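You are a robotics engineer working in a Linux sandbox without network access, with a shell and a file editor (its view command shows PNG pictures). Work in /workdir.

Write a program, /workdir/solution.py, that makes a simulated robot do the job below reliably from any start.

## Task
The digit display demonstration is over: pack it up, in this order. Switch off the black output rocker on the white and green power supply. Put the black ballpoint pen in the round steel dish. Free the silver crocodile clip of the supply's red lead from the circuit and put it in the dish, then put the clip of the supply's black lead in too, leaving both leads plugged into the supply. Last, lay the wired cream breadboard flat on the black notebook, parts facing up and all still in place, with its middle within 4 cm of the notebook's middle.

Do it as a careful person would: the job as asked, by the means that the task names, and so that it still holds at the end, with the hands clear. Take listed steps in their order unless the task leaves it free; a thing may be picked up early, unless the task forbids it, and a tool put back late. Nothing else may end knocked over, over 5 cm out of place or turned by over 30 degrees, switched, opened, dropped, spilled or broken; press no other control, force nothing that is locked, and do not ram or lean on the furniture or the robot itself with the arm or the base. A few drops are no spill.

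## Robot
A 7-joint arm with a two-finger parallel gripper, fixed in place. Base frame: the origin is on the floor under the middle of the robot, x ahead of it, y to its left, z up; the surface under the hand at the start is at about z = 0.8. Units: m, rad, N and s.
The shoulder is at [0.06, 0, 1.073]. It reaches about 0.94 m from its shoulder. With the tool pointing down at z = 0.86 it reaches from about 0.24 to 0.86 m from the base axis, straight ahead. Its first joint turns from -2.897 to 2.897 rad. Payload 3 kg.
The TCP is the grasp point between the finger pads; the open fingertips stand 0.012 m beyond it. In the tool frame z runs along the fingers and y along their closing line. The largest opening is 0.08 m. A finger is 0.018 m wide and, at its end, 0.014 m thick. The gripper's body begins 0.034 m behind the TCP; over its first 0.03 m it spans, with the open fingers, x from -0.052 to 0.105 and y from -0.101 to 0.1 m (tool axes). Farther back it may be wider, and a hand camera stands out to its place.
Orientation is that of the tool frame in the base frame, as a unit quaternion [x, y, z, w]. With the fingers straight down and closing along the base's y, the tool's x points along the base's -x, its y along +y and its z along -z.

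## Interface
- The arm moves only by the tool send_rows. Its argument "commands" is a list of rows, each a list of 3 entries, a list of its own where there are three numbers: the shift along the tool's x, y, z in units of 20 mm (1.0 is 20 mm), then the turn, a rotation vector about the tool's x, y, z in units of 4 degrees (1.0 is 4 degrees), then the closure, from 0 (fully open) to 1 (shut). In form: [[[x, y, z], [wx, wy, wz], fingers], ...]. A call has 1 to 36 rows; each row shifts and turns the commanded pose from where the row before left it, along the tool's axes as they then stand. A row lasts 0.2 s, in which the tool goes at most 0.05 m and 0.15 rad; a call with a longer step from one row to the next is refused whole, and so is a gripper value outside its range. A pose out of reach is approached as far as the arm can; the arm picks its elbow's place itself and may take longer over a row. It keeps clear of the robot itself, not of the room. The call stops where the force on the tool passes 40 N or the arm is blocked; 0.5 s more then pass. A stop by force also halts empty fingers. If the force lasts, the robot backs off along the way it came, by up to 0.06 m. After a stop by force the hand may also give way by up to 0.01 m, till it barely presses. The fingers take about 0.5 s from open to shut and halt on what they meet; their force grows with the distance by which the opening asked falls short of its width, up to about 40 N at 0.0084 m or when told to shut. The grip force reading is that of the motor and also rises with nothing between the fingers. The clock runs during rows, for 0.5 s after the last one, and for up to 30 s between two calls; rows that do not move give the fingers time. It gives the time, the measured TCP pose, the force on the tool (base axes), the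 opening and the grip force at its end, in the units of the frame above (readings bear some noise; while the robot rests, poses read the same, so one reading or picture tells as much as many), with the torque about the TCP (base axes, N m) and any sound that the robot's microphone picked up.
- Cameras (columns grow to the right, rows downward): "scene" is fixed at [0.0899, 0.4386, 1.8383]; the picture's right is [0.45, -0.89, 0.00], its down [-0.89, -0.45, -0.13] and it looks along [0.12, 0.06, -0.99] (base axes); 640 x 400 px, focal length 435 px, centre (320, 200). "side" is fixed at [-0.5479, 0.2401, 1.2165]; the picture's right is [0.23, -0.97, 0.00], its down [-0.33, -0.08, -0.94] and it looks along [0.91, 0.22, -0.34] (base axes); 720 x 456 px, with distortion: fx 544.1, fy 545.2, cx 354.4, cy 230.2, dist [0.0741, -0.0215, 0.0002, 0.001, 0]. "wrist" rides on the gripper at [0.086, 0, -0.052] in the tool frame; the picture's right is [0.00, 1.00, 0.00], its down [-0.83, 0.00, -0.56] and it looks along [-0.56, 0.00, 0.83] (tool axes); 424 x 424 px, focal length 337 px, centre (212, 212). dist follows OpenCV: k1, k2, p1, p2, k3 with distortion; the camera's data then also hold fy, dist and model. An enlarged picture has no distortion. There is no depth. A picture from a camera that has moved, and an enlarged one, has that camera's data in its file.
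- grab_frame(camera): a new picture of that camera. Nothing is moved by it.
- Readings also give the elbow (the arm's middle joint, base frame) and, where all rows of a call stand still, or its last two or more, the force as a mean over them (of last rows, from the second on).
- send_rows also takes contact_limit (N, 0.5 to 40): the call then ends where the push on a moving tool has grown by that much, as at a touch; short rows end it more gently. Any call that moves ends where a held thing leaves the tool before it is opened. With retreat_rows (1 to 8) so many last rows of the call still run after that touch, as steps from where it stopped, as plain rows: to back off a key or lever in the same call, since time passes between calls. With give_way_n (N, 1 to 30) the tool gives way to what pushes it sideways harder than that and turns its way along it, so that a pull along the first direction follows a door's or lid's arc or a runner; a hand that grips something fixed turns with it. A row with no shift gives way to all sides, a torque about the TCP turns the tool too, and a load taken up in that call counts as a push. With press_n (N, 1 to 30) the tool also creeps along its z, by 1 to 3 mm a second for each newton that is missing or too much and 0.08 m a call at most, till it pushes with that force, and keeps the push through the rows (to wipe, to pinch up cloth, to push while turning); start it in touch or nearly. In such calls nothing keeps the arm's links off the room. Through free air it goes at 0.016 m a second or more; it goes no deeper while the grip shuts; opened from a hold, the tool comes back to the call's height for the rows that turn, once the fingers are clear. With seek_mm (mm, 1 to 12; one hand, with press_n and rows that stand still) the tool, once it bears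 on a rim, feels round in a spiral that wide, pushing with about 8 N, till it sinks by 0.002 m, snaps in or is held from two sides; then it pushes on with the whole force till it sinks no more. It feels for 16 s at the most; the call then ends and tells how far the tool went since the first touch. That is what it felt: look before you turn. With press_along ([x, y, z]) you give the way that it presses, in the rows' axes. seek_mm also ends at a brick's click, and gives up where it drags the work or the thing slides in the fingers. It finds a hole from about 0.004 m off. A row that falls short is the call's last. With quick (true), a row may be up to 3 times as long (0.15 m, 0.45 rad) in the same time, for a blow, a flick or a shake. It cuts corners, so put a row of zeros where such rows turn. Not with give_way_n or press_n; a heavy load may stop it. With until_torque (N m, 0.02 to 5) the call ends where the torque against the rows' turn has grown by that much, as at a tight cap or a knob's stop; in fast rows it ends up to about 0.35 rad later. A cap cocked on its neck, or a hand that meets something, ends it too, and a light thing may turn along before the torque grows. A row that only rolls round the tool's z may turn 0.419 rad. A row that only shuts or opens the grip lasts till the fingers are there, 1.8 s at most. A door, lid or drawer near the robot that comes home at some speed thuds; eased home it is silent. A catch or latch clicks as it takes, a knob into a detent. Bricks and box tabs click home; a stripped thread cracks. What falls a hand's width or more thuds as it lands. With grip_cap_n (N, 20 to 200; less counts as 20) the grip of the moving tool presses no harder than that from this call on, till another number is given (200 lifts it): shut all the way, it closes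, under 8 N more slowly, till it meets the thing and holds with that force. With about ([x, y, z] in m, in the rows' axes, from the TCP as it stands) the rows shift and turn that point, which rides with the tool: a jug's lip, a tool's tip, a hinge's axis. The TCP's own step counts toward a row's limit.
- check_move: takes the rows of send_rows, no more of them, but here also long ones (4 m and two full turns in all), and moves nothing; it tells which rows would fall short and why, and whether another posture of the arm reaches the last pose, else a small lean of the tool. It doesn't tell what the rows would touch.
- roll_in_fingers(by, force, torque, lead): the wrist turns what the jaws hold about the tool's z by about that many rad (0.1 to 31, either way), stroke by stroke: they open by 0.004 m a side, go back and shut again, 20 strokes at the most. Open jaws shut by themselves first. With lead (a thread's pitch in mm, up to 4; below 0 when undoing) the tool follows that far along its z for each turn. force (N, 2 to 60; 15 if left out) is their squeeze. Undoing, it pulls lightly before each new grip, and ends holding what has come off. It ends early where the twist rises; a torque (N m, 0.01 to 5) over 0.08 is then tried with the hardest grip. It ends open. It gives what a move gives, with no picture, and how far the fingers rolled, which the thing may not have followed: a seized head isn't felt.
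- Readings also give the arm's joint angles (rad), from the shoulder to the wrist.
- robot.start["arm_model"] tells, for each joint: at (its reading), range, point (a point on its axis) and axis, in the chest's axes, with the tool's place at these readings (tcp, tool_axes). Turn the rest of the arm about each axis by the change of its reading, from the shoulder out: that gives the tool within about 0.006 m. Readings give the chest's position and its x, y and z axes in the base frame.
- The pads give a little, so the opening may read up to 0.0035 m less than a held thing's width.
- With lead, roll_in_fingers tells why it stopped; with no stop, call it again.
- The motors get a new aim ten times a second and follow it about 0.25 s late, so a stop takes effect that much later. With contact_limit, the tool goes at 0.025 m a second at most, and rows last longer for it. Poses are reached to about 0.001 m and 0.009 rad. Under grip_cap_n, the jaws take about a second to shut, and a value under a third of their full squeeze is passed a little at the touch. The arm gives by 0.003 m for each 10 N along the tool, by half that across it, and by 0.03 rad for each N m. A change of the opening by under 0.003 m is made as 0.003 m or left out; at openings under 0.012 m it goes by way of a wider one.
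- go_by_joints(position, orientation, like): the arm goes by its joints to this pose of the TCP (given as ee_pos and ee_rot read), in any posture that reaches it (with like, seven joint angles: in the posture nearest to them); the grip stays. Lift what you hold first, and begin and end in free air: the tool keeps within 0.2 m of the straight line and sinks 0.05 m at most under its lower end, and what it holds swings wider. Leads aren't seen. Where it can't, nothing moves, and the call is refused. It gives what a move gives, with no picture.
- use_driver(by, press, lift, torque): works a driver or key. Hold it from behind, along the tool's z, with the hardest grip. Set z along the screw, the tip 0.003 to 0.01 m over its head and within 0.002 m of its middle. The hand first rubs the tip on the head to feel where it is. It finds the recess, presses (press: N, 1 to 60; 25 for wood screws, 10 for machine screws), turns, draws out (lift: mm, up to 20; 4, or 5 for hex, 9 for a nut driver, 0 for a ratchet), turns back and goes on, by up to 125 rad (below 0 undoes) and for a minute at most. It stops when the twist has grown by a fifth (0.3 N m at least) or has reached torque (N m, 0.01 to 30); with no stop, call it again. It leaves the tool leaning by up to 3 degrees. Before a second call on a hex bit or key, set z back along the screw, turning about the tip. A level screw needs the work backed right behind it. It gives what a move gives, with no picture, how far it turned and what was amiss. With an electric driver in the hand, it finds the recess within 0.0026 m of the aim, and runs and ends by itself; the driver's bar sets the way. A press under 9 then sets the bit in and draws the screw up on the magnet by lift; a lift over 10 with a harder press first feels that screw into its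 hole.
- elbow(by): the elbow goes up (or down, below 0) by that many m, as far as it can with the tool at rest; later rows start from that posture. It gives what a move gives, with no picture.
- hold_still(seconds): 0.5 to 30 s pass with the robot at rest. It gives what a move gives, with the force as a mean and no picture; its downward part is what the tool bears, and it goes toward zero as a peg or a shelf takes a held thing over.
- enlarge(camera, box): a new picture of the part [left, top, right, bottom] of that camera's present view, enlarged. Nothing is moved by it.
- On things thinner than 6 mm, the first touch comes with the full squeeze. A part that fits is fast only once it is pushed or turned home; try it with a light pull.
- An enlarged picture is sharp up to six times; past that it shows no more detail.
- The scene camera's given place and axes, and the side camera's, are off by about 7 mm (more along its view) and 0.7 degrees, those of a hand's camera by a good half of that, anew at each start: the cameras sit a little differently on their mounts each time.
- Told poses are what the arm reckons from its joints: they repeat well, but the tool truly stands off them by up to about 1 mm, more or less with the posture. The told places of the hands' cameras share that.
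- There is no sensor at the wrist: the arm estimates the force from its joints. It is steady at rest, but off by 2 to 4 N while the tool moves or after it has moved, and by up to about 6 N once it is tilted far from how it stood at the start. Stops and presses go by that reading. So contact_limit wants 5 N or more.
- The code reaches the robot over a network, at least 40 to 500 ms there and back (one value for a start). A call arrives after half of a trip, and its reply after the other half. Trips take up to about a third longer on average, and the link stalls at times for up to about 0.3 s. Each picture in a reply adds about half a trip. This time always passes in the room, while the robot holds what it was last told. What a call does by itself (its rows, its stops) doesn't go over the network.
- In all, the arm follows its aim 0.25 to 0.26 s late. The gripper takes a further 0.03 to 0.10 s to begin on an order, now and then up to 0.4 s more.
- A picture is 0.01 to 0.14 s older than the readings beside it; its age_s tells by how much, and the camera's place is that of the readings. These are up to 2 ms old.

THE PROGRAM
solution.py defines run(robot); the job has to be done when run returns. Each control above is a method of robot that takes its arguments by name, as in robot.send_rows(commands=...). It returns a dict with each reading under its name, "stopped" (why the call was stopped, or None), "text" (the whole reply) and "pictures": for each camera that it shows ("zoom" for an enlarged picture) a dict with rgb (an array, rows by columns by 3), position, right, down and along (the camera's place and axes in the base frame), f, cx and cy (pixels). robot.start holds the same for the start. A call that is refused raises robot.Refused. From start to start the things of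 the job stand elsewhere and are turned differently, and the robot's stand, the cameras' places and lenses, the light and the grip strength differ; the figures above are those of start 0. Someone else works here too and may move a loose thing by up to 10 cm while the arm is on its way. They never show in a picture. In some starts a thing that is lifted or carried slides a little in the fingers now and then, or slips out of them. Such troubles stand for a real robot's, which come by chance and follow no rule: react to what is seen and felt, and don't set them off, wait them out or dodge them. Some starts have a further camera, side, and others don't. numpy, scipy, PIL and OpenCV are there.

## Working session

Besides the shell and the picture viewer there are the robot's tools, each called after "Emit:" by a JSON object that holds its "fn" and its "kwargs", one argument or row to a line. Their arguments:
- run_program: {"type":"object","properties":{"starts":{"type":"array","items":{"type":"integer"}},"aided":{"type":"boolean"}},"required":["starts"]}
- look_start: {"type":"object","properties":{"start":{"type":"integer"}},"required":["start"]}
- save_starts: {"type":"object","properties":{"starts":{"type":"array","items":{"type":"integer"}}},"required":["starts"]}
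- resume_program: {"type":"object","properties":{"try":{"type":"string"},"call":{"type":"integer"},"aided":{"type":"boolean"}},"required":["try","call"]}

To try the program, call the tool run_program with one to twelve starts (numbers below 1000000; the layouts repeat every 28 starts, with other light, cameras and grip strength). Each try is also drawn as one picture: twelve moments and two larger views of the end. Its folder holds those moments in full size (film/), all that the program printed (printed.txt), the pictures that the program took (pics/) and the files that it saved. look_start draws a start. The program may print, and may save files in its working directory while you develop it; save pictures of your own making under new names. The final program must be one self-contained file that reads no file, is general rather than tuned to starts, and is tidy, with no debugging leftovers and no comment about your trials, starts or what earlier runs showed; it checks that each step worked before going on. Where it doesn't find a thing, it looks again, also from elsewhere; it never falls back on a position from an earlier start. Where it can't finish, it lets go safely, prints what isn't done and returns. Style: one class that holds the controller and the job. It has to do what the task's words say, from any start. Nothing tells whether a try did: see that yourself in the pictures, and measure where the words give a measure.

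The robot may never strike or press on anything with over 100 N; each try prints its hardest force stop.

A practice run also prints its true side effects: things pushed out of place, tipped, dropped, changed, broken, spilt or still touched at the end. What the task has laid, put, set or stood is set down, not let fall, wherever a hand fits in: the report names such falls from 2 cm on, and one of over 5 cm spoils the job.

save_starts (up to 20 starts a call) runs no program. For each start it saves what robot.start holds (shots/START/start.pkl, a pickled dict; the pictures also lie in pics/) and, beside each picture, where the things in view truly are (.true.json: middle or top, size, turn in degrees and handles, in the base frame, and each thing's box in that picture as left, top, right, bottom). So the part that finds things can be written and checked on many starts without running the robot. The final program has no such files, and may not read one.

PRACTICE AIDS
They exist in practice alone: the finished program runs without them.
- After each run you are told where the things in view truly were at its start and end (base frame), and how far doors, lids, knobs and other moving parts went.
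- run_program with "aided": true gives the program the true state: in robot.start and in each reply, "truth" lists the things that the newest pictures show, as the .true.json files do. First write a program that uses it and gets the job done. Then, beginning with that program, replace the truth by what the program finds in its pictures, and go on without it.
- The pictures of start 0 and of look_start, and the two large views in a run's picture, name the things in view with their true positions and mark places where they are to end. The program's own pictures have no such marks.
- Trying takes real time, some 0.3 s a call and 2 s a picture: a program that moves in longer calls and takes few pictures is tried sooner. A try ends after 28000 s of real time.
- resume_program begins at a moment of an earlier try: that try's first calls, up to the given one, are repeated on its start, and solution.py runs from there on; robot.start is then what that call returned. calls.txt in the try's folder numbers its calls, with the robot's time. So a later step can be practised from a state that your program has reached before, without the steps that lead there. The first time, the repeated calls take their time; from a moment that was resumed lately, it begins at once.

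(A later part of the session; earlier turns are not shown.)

Emit:
{"fn": "run_program", "kwargs": {
  "starts": [86,103,104,106,108,98],
  "aided": true
}}

```text
start 86: the program ran to its end; ended at 290 s after 185 calls; force stops 0; side effects: none; picture: runs/011_start86/film.png
truly, at the start (base frame, m): supply output switch middle [0.625, 0.569, 0.87], turned to 10.0 degrees (shut -10.0, open 10.0); ballpoint pen middle [0.701, 0.229, 0.811], turned -122.0 degrees; steel parts dish middle [0.37, 0.207, 0.821], turned -20.0 degrees; red lead alligator clip middle [0.647, 0.255, 0.803], turned -59.0 degrees; black lead alligator clip middle [0.447, 0.534, 0.806], turned -86.0 degrees; wired breadboard middle [0.765, 0.292, 0.804], turned -45.0 degrees; notebook middle [0.682, -0.085, 0.806], turned 130.0 degrees
truly, at the end (base frame, m): supply output switch middle [0.625, 0.569, 0.87], turned to -10.0 degrees (shut -10.0, open 10.0); ballpoint pen middle [0.366, 0.204, 0.829], turned -120.0 degrees; steel parts dish middle [0.369, 0.207, 0.821], turned -20.0 degrees; red lead alligator clip middle [0.341, 0.213, 0.821], turned 157.0 degrees; black lead alligator clip middle [0.399, 0.19, 0.82], turned 175.0 degrees; wired breadboard middle [0.676, -0.083, 0.817], turned 36.0 degrees; notebook middle [0.682, -0.085, 0.806], turned 130.0 degrees; bit eight jumper middle [0.675, -0.085, 0.83], turned 36.0 degrees; bit four jumper middle [0.671, -0.086, 0.829], turned 36.0 degrees; segment e resistor middle [0.643, -0.084, 0.828], turned 36.0 degrees; segment d resistor middle [0.648, -0.086, 0.827], turned 36.0 degrees; bit two jumper middle [0.672, -0.087, 0.826], turned 36.0 degrees; segment c resistor middle [0.648, -0.081, 0.826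], turned 36.0 degrees; tall unused rail jumper middle [0.699, -0.075, 0.826], turned 36.0 degrees; segment e jumper middle [0.656, -0.049, 0.828], turned 36.0 degrees; bit one jumper middle [0.68, -0.082, 0.823], turned 36.0 degrees
truly, parts that move: supply output switch turns from -10 (shut) to 10 (open) degrees: 10 at the start, -10 to 10 on the way, -10 at the end; red lead clip jaw turns from 0 (shut) to 21 (open) degrees: -0 at the start, -2.2 to 11.4 on the way, -2.2 at the end; pen click button slides from 0 (shut) to 6 (open) mm: -0 at the start, -0 to -0 on the way, -0 at the end; black lead clip jaw turns from 0 (shut) to 21 (open) degrees: -2.2 at the start, -2.2 to 11.5 on the way, -2.2 at the end; supply mains switch turns from -10 (shut) to 10 (open) degrees: 10 at the start, 10 to 10 on the way, 10 at the end; voltage selector turns from 0 (shut) to 160 (open) degrees: 80 at the start, 80 to 80 on the way, 80 at the end; current limit selector turns from 0 (shut) to 120 (open) degrees: 80 at the start, 80 to 80 on the way, 80 at the end; bench lamp head turns from 0 (shut) to 45 (open) degrees: -0 at the start, -0 to -0 on the way, -0 at the end
Trying again: the lead of the black clip is caught
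All packed up.

start 103: the program ran to its end; ended at 2294 s after 1132 calls; force stops 0; side effects: none; picture: runs/011_start103/film.png
truly, at the start (base frame, m): supply output switch middle [0.09, 0.794, 0.87], turned to 10.0 degrees (shut -10.0, open 10.0); ballpoint pen middle [0.384, 0.608, 0.811], turned -77.0 degrees; steel parts dish middle [0.236, 0.395, 0.821], turned -92.0 degrees; red lead alligator clip middle [0.327, 0.588, 0.803], turned -14.0 degrees; black lead alligator clip middle [0.342, 0.511, 0.804], turned 104.0 degrees; wired breadboard middle [0.385, 0.698, 0.804], turned 0.0 degrees; notebook middle [0.634, 0.366, 0.806], turned 8.0 degrees
truly, at the end (base frame, m): supply output switch middle [0.09, 0.794, 0.87], turned to -10.0 degrees (shut -10.0, open 10.0); ballpoint pen middle [0.241, 0.391, 0.829], turned -61.0 degrees; steel parts dish middle [0.236, 0.395, 0.821], turned -92.0 degrees; red lead alligator clip middle [0.216, 0.377, 0.821], turned -145.0 degrees; black lead alligator clip middle [0.145, 0.435, 0.802], turned 123.0 degrees; wired breadboard middle [0.385, 0.698, 0.804], turned 0.0 degrees; notebook middle [0.634, 0.366, 0.806], turned 8.0 degrees; pen click button middle [0.273, 0.332, 0.845], slid to -0.0 (shut 0.0, open 0.006); red lead clip jaw middle [0.224, 0.356, 0.819], turned to -2.2 degrees (shut 0.0, open 21.0); black lead clip jaw middle [0.124, 0.433, 0.806], turned to -2.2 degrees (shut 0.0, open 21.0); black supply lead middle [0.105, 0.582, 0.824]; red supply lead middle [0.078, 0.578, 0.82]; ten-way switch block middle [0.356, 0.67, 0.81], turned 0.0 degrees; bit eight jumper middle [0.383, 0.696, 0.817], turned 0.0 degrees; bit four jumper middle [0.379, 0.698, 0.816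], turned 0.0 degrees; bit one jumper middle [0.388, 0.696, 0.81], turned 0.0 degrees
truly, parts that move: supply output switch turns from -10 (shut) to 10 (open) degrees: 10 at the start, -10 to 10 on the way, -10 at the end; red lead clip jaw turns from 0 (shut) to 21 (open) degrees: -0 at the start, -2.2 to 12.4 on the way, -2.2 at the end; pen click button slides from 0 (shut) to 6 (open) mm: -0 at the start, -0 to -0 on the way, -0 at the end; supply mains switch turns from -10 (shut) to 10 (open) degrees: 10 at the start, 10 to 10 on the way, 10 at the end; voltage selector turns from 0 (shut) to 160 (open) degrees: 80 at the start, 80 to 80 on the way, 80 at the end; current limit selector turns from 0 (shut) to 120 (open) degrees: 80 at the start, 80 to 80 on the way, 80 at the end; bench lamp head turns from 0 (shut) to 45 (open) degrees: -0 at the start, -0 to -0 on the way, -0 at the end; bench lamp switch turns from -10 (shut) to 10 (open) degrees: 10 at the start, 10 to 10 on the way, 10 at the end
Trying again: the black clip is not to be seen
Trying again: the black clip is not to be seen
Trying again: the black clip is not to be seen
Trying again: the black clip is not to be seen
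Trying again: the black clip is not to be seen
Trying again: the black clip is not to be seen
Trying again: the black clip is not to be seen
Trying again: the black clip is not to be seen
Not done: put the black lead's clip in the dish; see that all three stay in the dish; lay the breadboard on the notebook

start 104: the program ran to its end; ended at 355 s after 185 calls; force stops 0; side effects: none; picture: runs/011_start104/film.png
truly, at the start (base frame, m): supply output switch middle [0.09, 0.894, 0.87], turned to 10.0 degrees (shut -10.0, open 10.0); ballpoint pen middle [0.384, 0.708, 0.811], turned -77.0 degrees; steel parts dish middle [0.314, 0.475, 0.821], turned -11.0 degrees; red lead alligator clip middle [0.327, 0.688, 0.803], turned -14.0 degrees; black lead alligator clip middle [0.071, 0.763, 0.804], turned -6.0 degrees; wired breadboard middle [0.385, 0.798, 0.804], turned 0.0 degrees; notebook middle [0.559, 0.486, 0.806], turned -111.0 degrees; pen click button middle [0.399, 0.641, 0.804], slid to -0.0 (shut 0.0, open 0.006); supply wire middle [0.342, 0.732, 0.807], turned 0.0 degrees; red supply lead middle [0.112, 0.711, 0.814]; large unused loop jumper middle [0.413, 0.751, 0.813], turned 0.0 degrees; ten-way switch block middle [0.357, 0.77, 0.81], turned 0.0 degrees
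truly, at the end (base frame, m): supply output switch middle [0.09, 0.894, 0.87], turned to -10.0 degrees (shut -10.0, open 10.0); ballpoint pen middle [0.317, 0.473, 0.83], turned -55.0 degrees; steel parts dish middle [0.314, 0.475, 0.821], turned -11.0 degrees; red lead alligator clip middle [0.289, 0.464, 0.821], turned -148.0 degrees; black lead alligator clip middle [0.331, 0.504, 0.822], turned -128.0 degrees; wired breadboard middle [0.559, 0.484, 0.817], turned -17.0 degrees; notebook middle [0.559, 0.486, 0.806], turned -111.0 degrees; bit eight jumper middle [0.556, 0.483, 0.83], turned -17.0 degrees; bit four jumper middle [0.553, 0.486, 0.829], turned -17.0 degrees; segment e resistor middle [0.538, 0.51, 0.828], turned -17.0 degrees; segment d resistor middle [0.539, 0.505, 0.827], turned -17.0 degrees; bit two jumper middle [0.553, 0.486, 0.826], turned -17.0 degrees; segment c resistor middle [0.543, 0.508, 0.826], turned -17.0 degrees; tall unused rail jumper middle [0.579, 0.471, 0.826], turned -17.0 degrees; segment e jumper middle [0.573, 0.521, 0.828], turned -17.0 degrees; bit one jumper middle [0.561, 0.482, 0.823], turned -17.0 degrees
truly, parts that move: supply output switch turns from -10 (shut) to 10 (open) degrees: 10 at the start, -10 to 10 on the way, -10 at the end; pen click button slides from 0 (shut) to 6 (open) mm: -0 at the start, -0 to -0 on the way, -0 at the end; red lead clip jaw turns from 0 (shut) to 21 (open) degrees: 0 at the start, -2.2 to 10.1 on the way, -2.2 at the end; number ten slide switch slides from 0 (shut) to 2 (open) mm: -0 at the start, -0 to -0 on the way, -0 at the end; black lead clip jaw turns from 0 (shut) to 21 (open) degrees: -2.2 at the start, -2.2 to 11.5 on the way, -2.2 at the end; supply mains switch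 turns from -10 (shut) to 10 (open) degrees: 10 at the start, 10 to 10 on the way, 10 at the end; current limit selector turns from 0 (shut) to 120 (open) degrees: 80 at the start, 80 to 80 on the way, 80 at the end; voltage selector turns from 0 (shut) to 160 (open) degrees: 80 at the start, 80 to 80 on the way, 80 at the end
All packed up.

start 106: the program ran to its end; ended at 341 s after 179 calls; force stops 0; side effects: none; picture: runs/011_start106/film.png
truly, at the start (base frame, m): supply output switch middle [0.09, 0.794, 0.87], turned to 10.0 degrees (shut -10.0, open 10.0); ballpoint pen middle [0.384, 0.608, 0.811], turned -77.0 degrees; steel parts dish middle [0.11, 0.366, 0.821], turned -82.0 degrees; red lead alligator clip middle [0.327, 0.588, 0.803], turned -14.0 degrees; black lead alligator clip middle [0.087, 0.556, 0.804], turned -6.0 degrees; wired breadboard middle [0.385, 0.698, 0.804], turned 0.0 degrees; notebook middle [0.389, 0.35, 0.806], turned -154.0 degrees; black lead clip jaw middle [0.095, 0.576, 0.804], turned to -2.2 degrees (shut 0.0, open 21.0); black supply lead middle [0.083, 0.61, 0.816]; pliers middle [-0.262, 0.63, 0.808], turned 80.0 degrees; red supply lead middle [0.112, 0.611, 0.814]; red supply lead plug middle [0.003, 0.784, 0.874], turned 0.0 degrees; supply mains switch middle [-0.048, 0.794, 0.87], turned to 10.0 degrees (shut -10.0, open 10.0)
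truly, at the end (base frame, m): supply output switch middle [0.09, 0.794, 0.87], turned to -10.0 degrees (shut -10.0, open 10.0); ballpoint pen middle [0.111, 0.363, 0.828], turned -79.0 degrees; steel parts dish middle [0.11, 0.366, 0.821], turned -81.0 degrees; red lead alligator clip middle [0.082, 0.353, 0.82], turned -161.0 degrees; black lead alligator clip middle [0.14, 0.378, 0.819], turned -162.0 degrees; wired breadboard middle [0.384, 0.347, 0.817], turned -59.0 degrees; notebook middle [0.389, 0.35, 0.806], turned -153.0 degrees; bit eight jumper middle [0.382, 0.348, 0.83], turned -59.0 degrees; bit four jumper middle [0.382, 0.353, 0.829], turned -59.0 degrees; segment e resistor middle [0.387, 0.381, 0.828], turned -59.0 degrees; segment d resistor middle [0.384, 0.376, 0.827], turned -59.0 degrees; bit two jumper middle [0.381, 0.352, 0.826], turned -59.0 degrees; segment c resistor middle [0.389, 0.376, 0.826], turned -59.0 degrees; tall unused rail jumper middle [0.39, 0.324, 0.826], turned -59.0 degrees; segment e jumper middle [0.42, 0.364, 0.828], turned -59.0 degrees; bit one jumper middle [0.385, 0.344, 0.823], turned -59.0 degrees
truly, parts that move: supply output switch turns from -10 (shut) to 10 (open) degrees: 10 at the start, -10 to 10 on the way, -10 at the end; black lead clip jaw turns from 0 (shut) to 21 (open) degrees: -2.2 at the start, -2.2 to 11.9 on the way, -2.2 at the end; supply mains switch turns from -10 (shut) to 10 (open) degrees: 10 at the start, 10 to 10 on the way, 10 at the end; red lead clip jaw turns from 0 (shut) to 21 (open) degrees: 0 at the start, -2.2 to 13.7 on the way, -2.2 at the end; pen click button slides from 0 (shut) to 6 (open) mm: -0 at the start, -0 to -0 on the way, -0 at the end; voltage selector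 turns from 0 (shut) to 160 (open) degrees: 80 at the start, 80 to 80 on the way, 80 at the end; current limit selector turns from 0 (shut) to 120 (open) degrees: 80 at the start, 80 to 80 on the way, 80 at the end; bench lamp head turns from 0 (shut) to 45 (open) degrees: -0 at the start, -0 to -0 on the way, -0 at the end
All packed up.

start 108: the program ran to its end; ended at 1267 s after 734 calls; force stops 0; side effects: none; picture: runs/011_start108/film.png
truly, at the start (base frame, m): supply output switch middle [0.14, 0.794, 0.87], turned to 10.0 degrees (shut -10.0, open 10.0); ballpoint pen middle [0.434, 0.608, 0.811], turned -77.0 degrees; steel parts dish middle [0.159, 0.375, 0.821], turned -26.0 degrees; red lead alligator clip middle [0.377, 0.588, 0.803], turned -14.0 degrees; black lead alligator clip middle [0.176, 0.525, 0.804], turned 2.0 degrees; wired breadboard middle [0.435, 0.698, 0.804], turned 0.0 degrees; notebook middle [0.674, 0.386, 0.806], turned -95.0 degrees
truly, at the end (base frame, m): supply output switch middle [0.14, 0.794, 0.87], turned to -10.0 degrees (shut -10.0, open 10.0); ballpoint pen middle [0.161, 0.371, 0.829], turned -78.0 degrees; steel parts dish middle [0.159, 0.375, 0.821], turned -26.0 degrees; red lead alligator clip middle [0.134, 0.363, 0.819], turned -160.0 degrees; black lead alligator clip middle [0.161, 0.523, 0.804], turned -15.0 degrees; wired breadboard middle [0.435, 0.698, 0.804], turned 0.0 degrees; notebook middle [0.674, 0.386, 0.806], turned -95.0 degrees; calculator clear key middle [0.641, 0.541, 0.816], slid to -0.0 (shut 0.0, open 0.002); calculator zero key middle [0.664, 0.541, 0.816], slid to -0.0 (shut 0.0, open 0.002); calculator equals key middle [0.687, 0.541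, 0.816], slid to -0.0 (shut 0.0, open 0.002); calculator one key middle [0.641, 0.564, 0.816], slid to -0.0 (shut 0.0, open 0.002); calculator plus key middle [0.71, 0.541, 0.816], slid to -0.0 (shut 0.0, open 0.002); calculator two key middle [0.664, 0.564, 0.816], slid to -0.0 (shut 0.0, open 0.002); calculator three key middle [0.687, 0.564, 0.816], slid to -0.0 (shut 0.0, open 0.002); calculator minus key middle [0.71, 0.564, 0.816], slid to -0.0 (shut 0.0, open 0.002); calculator four key middle [0.641, 0.586, 0.816], slid to -0.0 (shut 0.0, open 0.002)
truly, parts that move: supply output switch turns from -10 (shut) to 10 (open) degrees: 10 at the start, -10 to 10 on the way, -10 at the end; red lead clip jaw turns from 0 (shut) to 21 (open) degrees: 0 at the start, -2.2 to 10 on the way, -2.2 at the end; pen click button slides from 0 (shut) to 6 (open) mm: -0 at the start, -0 to -0 on the way, -0 at the end; black lead clip jaw turns from 0 (shut) to 21 (open) degrees: -2.2 at the start, -2.2 to -2.2 on the way, -2.2 at the end; supply mains switch turns from -10 (shut) to 10 (open) degrees: 10 at the start, 10 to 10 on the way, 10 at the end; voltage selector turns from 0 (shut) to 160 (open) degrees: 80 at the start, 80 to 80 on the way, 80 at the end; current limit selector turns from 0 (shut) to 120 (open) degrees: 80 at the start, 80 to 80 on the way, 80 at the end; bench lamp head turns from 0 (shut) to 45 (open) degrees: -0 at the start, -0 to -0 on the way, -0 at the end
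Trying again: the black clip is not to be seen
Trying again: the black clip is not to be seen
Trying again: the black clip is not to be seen
Trying again: the black clip is not to be seen
Trying again: the black clip is not to be seen
Trying again: the black clip is not to be seen
Trying again: the black clip is not to be seen
Trying again: the black clip is not to be seen
Not done: put the black lead's clip in the dish; see that all three stay in the dish; lay the breadboard on the notebook

start 98: the program ran to its end; ended at 320 s after 178 calls; force stops 0; side effects: none; picture: runs/011_start98/film.png
truly, at the start (base frame, m): supply output switch middle [0.09, 0.844, 0.87], turned to 10.0 degrees (shut -10.0, open 10.0); ballpoint pen middle [0.384, 0.658, 0.811], turned -77.0 degrees; steel parts dish middle [0.095, 0.413, 0.821], turned -105.0 degrees; red lead alligator clip middle [0.327, 0.638, 0.803], turned -14.0 degrees; black lead alligator clip middle [0.03, 0.723, 0.804], turned 140.0 degrees; wired breadboard middle [0.385, 0.748, 0.804], turned 0.0 degrees; notebook middle [0.639, 0.425, 0.806], turned -9.0 degrees; bench lamp head middle [0.2, 0.864, 1.201], turned to -0.0 degrees (shut 0.0, open 45.0); red supply lead middle [0.111, 0.661, 0.814]; black supply lead middle [0.075, 0.738, 0.816]; black lead clip jaw middle [0.012, 0.71, 0.804], turned to -1.4 degrees (shut 0.0, open 21.0); black supply lead plug middle [0.037, 0.834, 0.874], turned 0.0 degrees; red supply lead plug middle [0.003, 0.834, 0.874], turned 0.0 degrees; supply mains switch middle [-0.048, 0.844, 0.87], turned to 10.0 degrees (shut -10.0, open 10.0); current limit selector middle [0.054, 0.881, 0.873], turned to 80.0 degrees (shut 0.0, open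 120.0)
truly, at the end (base frame, m): supply output switch middle [0.09, 0.844, 0.87], turned to -10.0 degrees (shut -10.0, open 10.0); ballpoint pen middle [0.09, 0.405, 0.83], turned -84.0 degrees; steel parts dish middle [0.09, 0.41, 0.821], turned -110.0 degrees; red lead alligator clip middle [0.064, 0.394, 0.818], turned -165.0 degrees; black lead alligator clip middle [0.124, 0.415, 0.819], turned -152.0 degrees; wired breadboard middle [0.641, 0.423, 0.817], turned 78.0 degrees; notebook middle [0.638, 0.425, 0.806], turned -9.0 degrees; bit eight jumper middle [0.642, 0.42, 0.83], turned 78.0 degrees; bit four jumper middle [0.639, 0.417, 0.829], turned 78.0 degrees; segment e resistor middle [0.616, 0.4, 0.828], turned 78.0 degrees; segment d resistor middle [0.622, 0.402, 0.827], turned 78.0 degrees; bit two jumper middle [0.64, 0.417, 0.826], turned 78.0 degrees; segment c resistor middle [0.618, 0.405, 0.826], turned 78.0 degrees; tall unused rail jumper middle [0.652, 0.444, 0.826], turned 78.0 degrees; segment e jumper middle [0.603, 0.434, 0.828], turned 78.0 degrees; bit one jumper middle [0.643, 0.425, 0.823], turned 78.0 degrees
truly, parts that move: supply output switch turns from -10 (shut) to 10 (open) degrees: 10 at the start, -10 to 10 on the way, -10 at the end; bench lamp head turns from 0 (shut) to 45 (open) degrees: -0 at the start, -0 to -0 on the way, -0 at the end; black lead clip jaw turns from 0 (shut) to 21 (open) degrees: -1.4 at the start, -2.2 to 9.6 on the way, -2.2 at the end; supply mains switch turns from -10 (shut) to 10 (open) degrees: 10 at the start, 10 to 10 on the way, 10 at the end; current limit selector turns from 0 (shut) to 120 (open) degrees: 80 at the start, 80 to 80 on the way, 80 at the end; red lead clip jaw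 turns from 0 (shut) to 21 (open) degrees: 0.1 at the start, -2.2 to 12.7 on the way, -2.2 at the end; pen click button slides from 0 (shut) to 6 (open) mm: -0 at the start, -0 to -0 on the way, -0 at the end; voltage selector turns from 0 (shut) to 160 (open) degrees: 80 at the start, 80 to 80 on the way, 80 at the end
All packed up.
```

```bash
cd /workdir && cat dev/p1_head.py
```

```text
"""Packs up the digit display demonstration.

Things are found by laying outline models over colour maps of the pictures:
roughly with the scene camera, then closely with the hand camera. A pose is
(x, y, z, heading, rise), where rise lifts the front end of a long thing.
"""
import contextlib
import itertools

import cv2
import numpy as np
from scipy.optimize import least_squares
from scipy.spatial.transform import Rotation

DEG = np.pi / 180
UP = np.array([0.0, 0.0, 1.0])

BENCH = 0.8
SHOULDER = np.array([0.06, 0.0, 1.073])
ARM_SPAN = 0.711                      # shoulder to wrist, elbow still bent
WRIST_RANGE = (-108 * DEG, 198 * DEG)  # hand heading against the arm's bearing
LEANING_TIP = (-0.004, 0.0, 0.012)    # where shut, leaning fingers touch, in tool axes
MOUNT_TOLERANCE = np.array([0.004, 0.004, 0.008, 0.007, 0.007, 0.007])

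DISH_RIM, DISH_FLOOR, DISH_HEIGHT = 0.074, 0.060, 0.042
BOARD_WIDTH, BOARD_HEIGHT = 0.0545, 0.0085
BOARD_GRIP = (0.065, -BOARD_WIDTH / 2, 0.005)  # across the bare end of its nearer half
NOTEBOOK_HEIGHT = 0.013
PANEL_HEIGHT = 0.066
LEAD_PULL = 6                         # N; a harder pull drags the supply
LEAD_LENGTH = 0.495                   # socket to clip, at which the shorter lead is still slack
CARRY = BENCH + 0.07                  # a held thing passes over the dish
CRUISE = BENCH + 0.082                # over the things, and under the lamp
LOWEST = BENCH + 0.0135               # the fingertips just miss the bench


# ---------------------------------------------------------------- geometry

def unit(heading):
    return np.array([np.cos(heading), np.sin(heading), 0.0])


def at(point, z):
    return np.array([point[0], point[1], z])


def wrap(angle):
    return (angle + np.pi) % (2 * np.pi) - np.pi


def apart(a, b):
    return float(np.hypot(a[0] - b[0], a[1] - b[1]))


def direction(a, b):
    return float(np.arctan2(b[1] - a[1], b[0] - a[0]))


def bearing(point):
    return direction(SHOULDER, point)


def turn(vector):
    return Rotation.from_rotvec(vector).as_matrix()


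def frames(poses):
    """The axes (as columns) of things at these poses."""
    poses = np.asarray(poses, float)
    angles = np.stack([poses[..., 3], -poses[..., 4]], -1)
    return Rotation.from_euler("ZY", angles).as_matrix()


def on(pose, local):
    """Points given in a thing's own axes, in the base frame."""
    return np.asarray(pose[:3]) + np.asarray(local, float) @ frames(pose).T


def within(pose, points):
    """Points of the base frame, in a thing's own axes."""
    return (np.asarray(points) - pose[:3]) @ frames(pose)


def facing_away(board):
    """The board looks the same turned half round: its pose with y away from the robot."""
    return board + np.array([0, 0, 0, np.pi, 0]) * (within(board, SHOULDER)[1] > 0)


def require(condition, trouble):
    if not condition:
        raise RuntimeError(trouble)


def hand_axes(heading, pitch=0.0):
    """Fingers down, camera looking along heading; pitch lifts the camera."""
    axes = np.column_stack([-unit(heading), unit(heading + np.pi / 2), -UP])
    return axes @ turn([0.0, pitch, 0.0])


def heading_of(axes):
    return float(np.arctan2(-axes[0, 1], axes[1, 1]))


def wrist_angle(point, heading):
    """The heading against the arm's bearing, as the wrist has to take it."""
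    middle = np.mean(WRIST_RANGE)
    return middle + wrap(heading - bearing(point) - middle)


def wrist_allows(point, heading):
    return WRIST_RANGE[0] <= wrist_angle(point, heading) <= WRIST_RANGE[1]


def nearest_heading(point, heading):
    return bearing(point) + np.clip(wrist_angle(point, heading), *WRIST_RANGE)


def stretch(point, axes):
    """How far the wrist stands from the shoulder at this pose of the tool."""
    to_wrist = point - 0.2072 * axes[:, 2] - SHOULDER
    along = to_wrist @ axes[:, 2]
    return np.hypot(along, np.linalg.norm(to_wrist - along * axes[:, 2]) - 0.088)


def leaned(point, axes):
    """The axes, leaned outward just as far as reaching the point needs."""
    for lean in np.arange(0.0, 0.8, 0.01):
        tried = turn(lean * unit(bearing(point) - np.pi / 2)) @ axes
        if stretch(point, tried) < ARM_SPAN:
            break
    return tried


# ------------------------------------------------------------------ shapes

def patch(x0, x1, y0, y1, nx, ny, z=0.0):
    """A grid of points. Shapes are drawn in mm and kept in m."""
    xs, ys = np.linspace(x0, x1, nx), np.linspace(y0, y1, ny)
    return np.array([(x, y, z) for x in xs for y in ys]) / 1000


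def border(corners, offsets, step, closed=True):
    """Points along an anticlockwise outline, shifted outward by each offset."""
    corners = np.array(corners, float)
    ends = np.roll(corners, -1, 0) if closed else corners[1:]
    points = []
    for a, b in zip(corners, ends):
        length = np.linalg.norm(b - a)
        outward = np.array([b[1] - a[1], a[0] - b[0]]) / length
        count = max(1, round(length / step))
        points += [(*(a + (b - a) * (k + 0.5) / count + offset * outward), 0.0)
                   for k in range(count) for offset in offsets]
    return np.array(points) / 1000


def box(x0, x1, y0, y1):
    return [(x0, y0), (x1, y0), (x1, y1), (x0, y1)]


def circles(radii, count):
    angles = np.arange(count) * 2 * np.pi / count
    return np.array([radius * unit(a) for radius in radii for a in angles]) / 1000


def clip_shape(boot, side):
    """A crocodile clip, nose along x, its lever toward side * y; 0 is up or down."""
    if side:
        head = [(11, 1), (12, 4), (11, 7.5), (15, 1.5), (15, 7), (19, 2), (19, 4.5), (19, 6.5),
                (23, 2.5), (23, 6.3), (27, 3), (27, 5.8), (31, 4.5), (34, 4.5), (6, 0), (5, 8.3)]
        outline = [(8, -2.5), (36, 3), (36, 6), (10, 9.5), (1, 10)]
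        head = np.c_[head, np.zeros(len(head))] / 1000 * (1, side, 1)
        around = border(outline, (1.5, 3.5), 5, False) * (1, side, 1)
    else:
        head = patch(4, 34, -2, 2, 8, 2)
        around = border(box(1, 36, -4, 4), (1.5, 3.5), 5, False)
    around = np.vstack([around, patch(-19, -3, -4.3, 4.3, 5, 2), patch(-19, -3, -7, 7, 5, 2)])
    return dict(z=0.0045, step=0.003, turns=60, span=2 * np.pi, side=side,
                key=("metal", 0.016, 0.004 * side),
                parts=[("metal", 1, head),
                       ("metal", 1, patch(-20, -4, -0.8, 0.8, 6, 2)),
                       ("metal", -1.5, around),
                       (boot, 1, patch(-34, -22, -1.3, 1.3, 5, 2)),
                       (boot, -0.5, patch(-34, -22, -6, 6, 4, 2))])


BOARD_OUTLINE = [(-48.5, -54.5), (116.5, -54.5), (116.5, 0), (48.5, 0),
                 (48.5, 54.5), (-116.5, 54.5), (-116.5, 0), (-48.5, 0)]
PEN_OUTLINE = [(-73, -3), (-62, -5.5), (44, -5.5), (64, -1),
               (64, 1), (44, 5.5), (-62, 5.5), (-73, 3)]
COVER = box(-105, 105, -77, 77)
PANEL, DISPLAY, ROCKER = box(-92, 92, -68, 70), box(-76, 76, 24, 53), box(60, 80, -60, -32)

# Each part is (colour, weight, points); a negative weight wants the colour absent.
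# The search starts from the places that show the key's colour.
SHAPES = {
    "board": [dict(z=BOARD_HEIGHT, step=0.01, turns=24, span=np.pi, key=("cream", 0.08, -0.027),
                   parts=[("cream", 1, border(BOARD_OUTLINE, (-1, -3, -8, -20), 14)),
                          ("cream", -1, border(BOARD_OUTLINE, (1, 3, 8, 16), 14))])],
    "supply": [dict(z=PANEL_HEIGHT, step=0.006, turns=48, span=2 * np.pi, key=("red", -0.068, -0.046),
                    parts=[("bright", 1, border(PANEL, (-2, -6), 14)),
                           ("bright", -1, border(PANEL[1:] + PANEL[:1], (2, 6), 14, False)),
                           ("bright", -0.7, border(DISPLAY, (-1, -3), 12)),
                           ("bright", 0.7, border(DISPLAY, (1, 3), 12)),
                           ("bright", -0.4, border(ROCKER, (-1, -3, -6), 6)),
                           ("bright", 0.4, border(ROCKER, (1, 3, 6), 6)),
                           ("red", 0.3, patch(-72, -64, -53, -39, 2, 4, 5))])],
    "dish": [dict(z=DISH_HEIGHT, step=0.006, turns=1, span=0.0, key=("plain", 0.0, 0.0),
                  parts=[("plain", 1, circles((73, 71, 67), 48)),
                         ("plain", 0.5, circles((55, 35), 16)),
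                         ("plain", -1, circles((75, 77, 81), 48))])],
    "notebook": [dict(z=NOTEBOOK_HEIGHT, step=0.014, turns=18, span=np.pi, key=("plain", 0.0, 0.0),
                      parts=[("plain", 1, border(COVER, (-2, -6, -14), 20)),
                             ("plain", 1, patch(-80, 80, -50, 50, 5, 4)),
                             ("bright", -1, border(COVER, (-8,), 20)),
                             ("plain", -1, border(COVER, (2, 6, 14), 20))])],
    "pen": [dict(z=0.008, step=0.004, turns=90, span=2 * np.pi, key=("black", -0.03, 0.0),
                 parts=[("black", 1, patch(-60, -18, -3.8, 3.8, 10, 3)),
                        ("metal", 0.1, patch(3, 28, -2, 2, 9, 3)),
                        ("black", 1, patch(-8, 42, -4, 4, 10, 2)),
                        ("black", 0.5, np.vstack([patch(-72, -64, -1.5, 1.5, 4, 2),
                                                  patch(48, 62, 0, 0, 8, 1)])),
                        ("black", -2, border(PEN_OUTLINE, (1.7, 5), 7)),
                        ("black", -0.5, np.vstack([patch(-83, -75, -1.5, 1.5, 4, 2),
                                                   patch(66, 76, 0, 0, 8, 1)]))])],
    "red clip": [clip_shape("red", side) for side in (-1, 0, 1)],
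    "black clip": [clip_shape("black", side) for side in (-1, 0, 1)],
}

# The least score that counts as a sighting, and the TCP's height for looking.
LEAST_SCORE = {"board": 0.73, "supply": 0.7, "dish": 0.7, "notebook": 0.83,
               "pen": 0.76, "red clip": 0.82, "black clip": 0.82}
LOOK_HEIGHT = {"board": 1.0, "supply": 1.06, "dish": 0.96, "notebook": 1.05,
               "pen": 0.96, "red clip": 0.96, "black clip": 0.96}
# The least score inside the dish, and how far from its middle a thing may lie.
IN_DISH = {"pen": (0.68, 0.024), "red clip": (0.68, 0.055), "black clip": (0.78, 0.055)}

# The underside of the hand's body and camera, in tool axes.
HAND = np.vstack([patch(-26, 26, -101, 101, 5, 17, -34), patch(-30, 30, -101, 101, 5, 17, -64),
                  patch(-52, -30, -40, 40, 3, 7, -34), patch(-52, -30, -40, 40, 3, 7, -64),
                  patch(40, 106, -25, 25, 7, 5, -37)])
FINGERS = np.vstack([patch(-8, 8, -25, 25, 2, 5, 10), patch(-9, 9, -38, 38, 2, 5, -22)])

# Where a clip may be taken, along it from its middle, and what speaks against each place:
# leads catch on a nose that stands out of the fingers.
CLIP_SPOTS = {0.013: 0.0, 0.003: 0.15, 0.021: 0.2, -0.011: 0.5, -0.018: 0.6, -0.026: 0.7}
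CLIP_LEVER = 0.003


# ---------------------------------------------------------------- pictures

def as_view(picture, error=np.zeros(6)):
    """A picture with its camera shifted and turned by the mount's error."""
    axes = np.column_stack([picture["right"], picture["down"], picture["along"]])
    return dict(rgb=np.ascontiguousarray(picture["rgb"], np.uint8), picture=picture,
                f=float(picture["f"]), centre=np.array([picture["cx"], picture["cy"]]) - 0.5,
                place=picture["position"] + axes @ error[:3], axes=axes @ turn(error[3:]))


def project(view, points):
    seen = (np.asarray(points) - view["place"]) @ view["axes"]
    return view["centre"] + view["f"] * seen[..., :2] / np.maximum(seen[..., 2:], 1e-3)


def backproject(view, pixels, z):
    flat = (np.asarray(pixels, float) - view["centre"]) / view["f"]
    rays = np.concatenate([flat, np.ones_like(flat[..., :1])], -1) @ view["axes"].T
    return view["place"] + rays * (z - view["place"][2]) / np.minimum(rays[..., 2:], -1e-3)


def sample(view, image, points, outside=0.5):
    """An image's values at a table of points (rows by columns by 3)."""
    pixels = np.clip(project(view, points), -9, 9000).astype(np.float32)
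    return cv2.remap(image, pixels, None, cv2.INTER_LINEAR,
                     borderMode=cv2.BORDER_CONSTANT, borderValue=outside)


def plan_grid(pose, half_x, half_y, step):
    xs, ys = np.meshgrid(np.arange(-half_x, half_x, step), np.arange(half_y, -half_y, -step))
    return on(pose, np.stack([xs, ys, np.zeros_like(xs)], -1))


def log_colours(rgb, blur):
    return np.log(cv2.GaussianBlur(rgb.astype(np.float32), (0, 0), blur) + 6)


def bench_colour(rgb):
    """The (log) colour of the bench: the bluest large part of a picture."""
    colours = log_colours(rgb, 2).reshape(-1, 3)
    blue = colours[:, 2] - colours[:, 0]
    return np.median(colours[abs(blue - np.percentile(blue, 88)) < 0.08], 0)


def add_maps(view, bench, hidden, doubt=1.0):
    """Gives the view a map from 0 to 1 for each colour; 0.5 where it is hidden.

    doubt is how much a hidden point of a shape weighs against one in sight.
    """
    def above(values, level, softness):
        return np.clip(0.5 + (values - level) / (2 * softness), 0, 1)

    sharp, soft = log_colours(view["rgb"], 0.6), log_colours(view["rgb"], 1.2) - bench
    window = int(0.02 * view["f"] / max(view["place"][2] - BENCH, 0.1)) * 2 + 1
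    ground = np.log(cv2.medianBlur(view["rgb"], min(max(window, 15), 151)) + np.float32(6))
    red = above(sharp[..., 0] - sharp[..., 1] - bench[0] + bench[1], 0.62, 0.15)
    warm = above(soft[..., 0] - soft[..., 2], 0.15, 0.07)
    maps = dict(
        red=red,
        plain=np.maximum(warm, above(soft[..., 1], 0.6, 0.15)),
        cream=above(soft[..., 0], 0.42, 0.2) * warm,
        bright=above(sharp[..., 1] - bench[1], 0.45, 0.2) * (1 - red),
        metal=above(sharp[..., 0] - ground[..., 0], 0.3, 0.2) * (1 - red),
        black=above(np.minimum(ground[..., 2], bench[2] + 0.3) - sharp[..., 2], 0.45, 0.2) * (1 - red))
    view["maps"] = {name: np.where(hidden, 0.5, values).astype(np.float32)
                    for name, values in maps.items()}
    view["doubt"] = doubt
    return view


def match(shape, poses, views):
    """How well the shape agrees with the views at each pose, from 0 to 1."""
    axes = frames(poses).transpose(0, 2, 1)
    total = np.zeros(len(poses))
    for colour, weight, points in shape["parts"]:
        placed = poses[:, None, :3] + points @ axes
        for view in views:
            votes = sample(view, view["maps"][colour], placed) - 0.5
            share = 0.5 + votes.sum(1) / np.where(votes == 0, view["doubt"], 1).sum(1)
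            total += abs(weight) * np.log(0.02 + 0.98 * (share if weight > 0 else 1 - share))
    return np.exp(total / len(views) / sum(abs(part[1]) for part in shape["parts"]))


def refine(shape, pose, views, in_space=False):
    """Climbs to the best pose nearby; in_space frees the height and the rise."""
    swing = shape["span"] / shape["turns"]
    sizes = [shape["step"], shape["step"], shape["step"] * in_space, swing, swing * in_space]
    moves = np.array(list(itertools.product(*[(0, -s, s) if s else (0,) for s in sizes])), float)
    for scale in (1, 0.5, 0.25, 0.12, 0.06, 0.03):
        for _ in range(8):
            steps = moves * scale
            steps[:, :3] = steps[:, :3] @ turn(pose[3] * UP).T
            scores = match(shape, pose + steps, views)
            pose = pose + steps[scores.argmax()]
            if scores.argmax() == 0:
                break
    return pose, float(scores.max())


def search(name, view, around, radius, floor=BENCH):
    """The places within radius where the thing may be: (score, pose, shape), best first."""
    found = []
    for shape in SHAPES[name]:
        colour, key_x, key_y = shape["key"]
        half = radius + np.hypot(key_x, key_y)
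        grid = plan_grid([*around[:2], floor + shape["z"], 0, 0], half, half, shape["step"])
        keys = grid[sample(view, view["maps"][colour], grid) > 0.55]
        poses = []
        for heading in np.arange(shape["turns"]) * shape["span"] / shape["turns"]:
            middles = keys - key_x * unit(heading) - key_y * unit(heading + np.pi / 2)
            poses.append(np.c_[middles, np.full(len(keys), heading), np.zeros(len(keys))])
        poses = np.vstack(poses)
        poses = poses[np.linalg.norm(poses[:, :2] - around[:2], axis=1) < radius]
        if not len(poses):
            continue
        rough = dict(parts=[(c, w, p[::len(p) // 48 * 4 + 1]) for c, w, p in shape["parts"]])
        scores = np.concatenate([match(rough, poses[k:k + 8000], [view])
                                 for k in range(0, len(poses), 8000)])
        for _ in range(5):
            start = poses[scores.argmax()]
            pose, score = refine(shape, start, [view])
            found.append((score, pose, shape))
            near = np.linalg.norm(poses[:, :2] - start[:2], axis=1) < 5 * shape["step"]
            scores[near & (abs(wrap(poses[:, 3] - start[3])) < 0.5)] = 0
    return sorted(found, key=lambda item: -item[0])


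def hull_mask(view, bodies):
    """Where convex bodies, each given by its corners, hide the view."""
    mask = np.zeros(view["rgb"].shape[:2], np.uint8)
    for corners in bodies:
        pixels = np.clip(project(view, corners), -20000, 20000)
        cv2.fillConvexPoly(mask, cv2.convexHull(pixels.round().astype(np.int32)), 1)
    return mask > 0


def finger_mask(view, point, axes, width):
    """Where the fingers hide the hand camera's view."""
    finger = np.array([(x, width / 2 + y, z) for x in (-0.011, 0.011) for y, z in
                       ((-0.001, 0.013), (0.016, 0.013), (0.029, -0.024), (-0.001, -0.034))])
    return hull_mask(view, [point + finger * (1, side, 1) @ axes.T for side in (-1, 1)])


def arm_mask(view, point, axes, elbow):
    """Where the arm hides a fixed camera's view."""
    mask = np.zeros(view["rgb"].shape[:2], np.uint8)
    palm, wrist = point - 0.06 * axes[:, 2], point - 0.22 * axes[:, 2]
    links = [(at(SHOULDER, BENCH), SHOULDER, 0.1), (SHOULDER, elbow, 0.08), (elbow, wrist, 0.075),
             (wrist, palm, 0.05), (palm - 0.08 * axes[:, 1], palm + 0.08 * axes[:, 1], 0.035),
             (palm, palm + 0.09 * axes[:, 0], 0.025), (palm, point, 0.02)]
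    for a, b, radius in links:
        for centre in np.linspace(a, b, 12):
            depth = max((centre - view["place"]) @ view["axes"][:, 2], 0.1)
            pixel = np.clip(project(view, centre), -20000, 20000)
            cv2.circle(mask, (int(pixel[0]), int(pixel[1])), int(view["f"] * radius / depth), 1, -1)
    return mask > 0


def mount_error(pictures, board):
    """The hand camera's shift and turn on its mount, from several pictures of the board.

    It is the error at which the marks on the board fall on the same places in all of them.
    """
    height, sift = board[2], cv2.SIFT_create(contrastThreshold=0.015)
    grid = plan_grid(board, 0.125, 0.06, 0.0005)

    def marks(view):
        plan = sample(view, cv2.cvtColor(view["rgb"], cv2.COLOR_RGB2GRAY), grid, 0)
        spots = {(*spot.pt, spot.size, spot.octave) for spot in sift.detect(plan)}
        spots = [cv2.KeyPoint(x, y, size, 0, 0, octave) for x, y, size, octave in sorted(spots)]
        spots, looks = sift.compute(plan, spots)
        cells = np.array([spot.pt for spot in spots]).reshape(-1, 2)
        return grid[0, 0] + cells @ [grid[0, 1] - grid[0, 0], grid[1, 0] - grid[0, 0]], looks

    def gaps(error):
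        views = [as_view(picture, error) for picture in pictures]
        return np.vstack([backproject(views[i], a, height) - backproject(views[j], b, height)
                          for i, j, a, b in pairs])[:, :2]

    error = np.zeros(6)
    for reach, spreads in ((0.025, (0.01, 0.004, 0.002, 0.001)), (0.004, (0.001, 0.0005, 0.0005))):
        views, pairs = [as_view(picture, error) for picture in pictures], []
        seen = [marks(view) for view in views]
        for i, j in itertools.combinations(range(len(views)), 2):
            if min(len(seen[i][0]), len(seen[j][0])) < 10:
                continue
            near = np.linalg.norm(seen[i][0][:, None] - seen[j][0], axis=2) < reach
            best = cv2.BFMatcher().knnMatch(seen[i][1], seen[j][1], 2, near.astype(np.uint8))
            best = [m[0] for m in best if len(m) == 2 and m[0].distance < 0.75 * m[1].distance]
            pairs.append((i, j, project(views[i], seen[i][0][[m.queryIdx for m in best]]),
                          project(views[j], seen[j][0][[m.trainIdx for m in best]])))
        if sum(len(pair[2]) for pair in pairs) < 20:
            return None
        for spread in spreads:
            trust = 1 / (1 + (gaps(error) ** 2).sum(1, keepdims=True) / spread ** 2)
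            error = least_squares(lambda e: np.r_[(gaps(e) * trust).ravel() / 0.002,
                                                  e / MOUNT_TOLERANCE], error).x
    return error if (np.linalg.norm(gaps(error), axis=1) < 0.0007).sum() > 20 else None


def shows_zero(view, supply):
    """Whether the voltmeter reads 0.00, that is, its first digit looks like its last."""
    def digit(x, margin):
        place = np.r_[on(supply, (x, 0.0385, 0.0)), supply[3:]]
        grid = plan_grid(place, 0.0055 + margin, 0.009 + margin, 0.0004)
        return sample(view, view["rgb"][..., 1].astype(np.float32), grid)

    likeness = cv2.matchTemplate(digit(-0.032, 0.012), digit(-0.060, 0.0), cv2.TM_CCOEFF_NORMED)
    print("digits", likeness.max())
    return likeness.max() > 0.85
```

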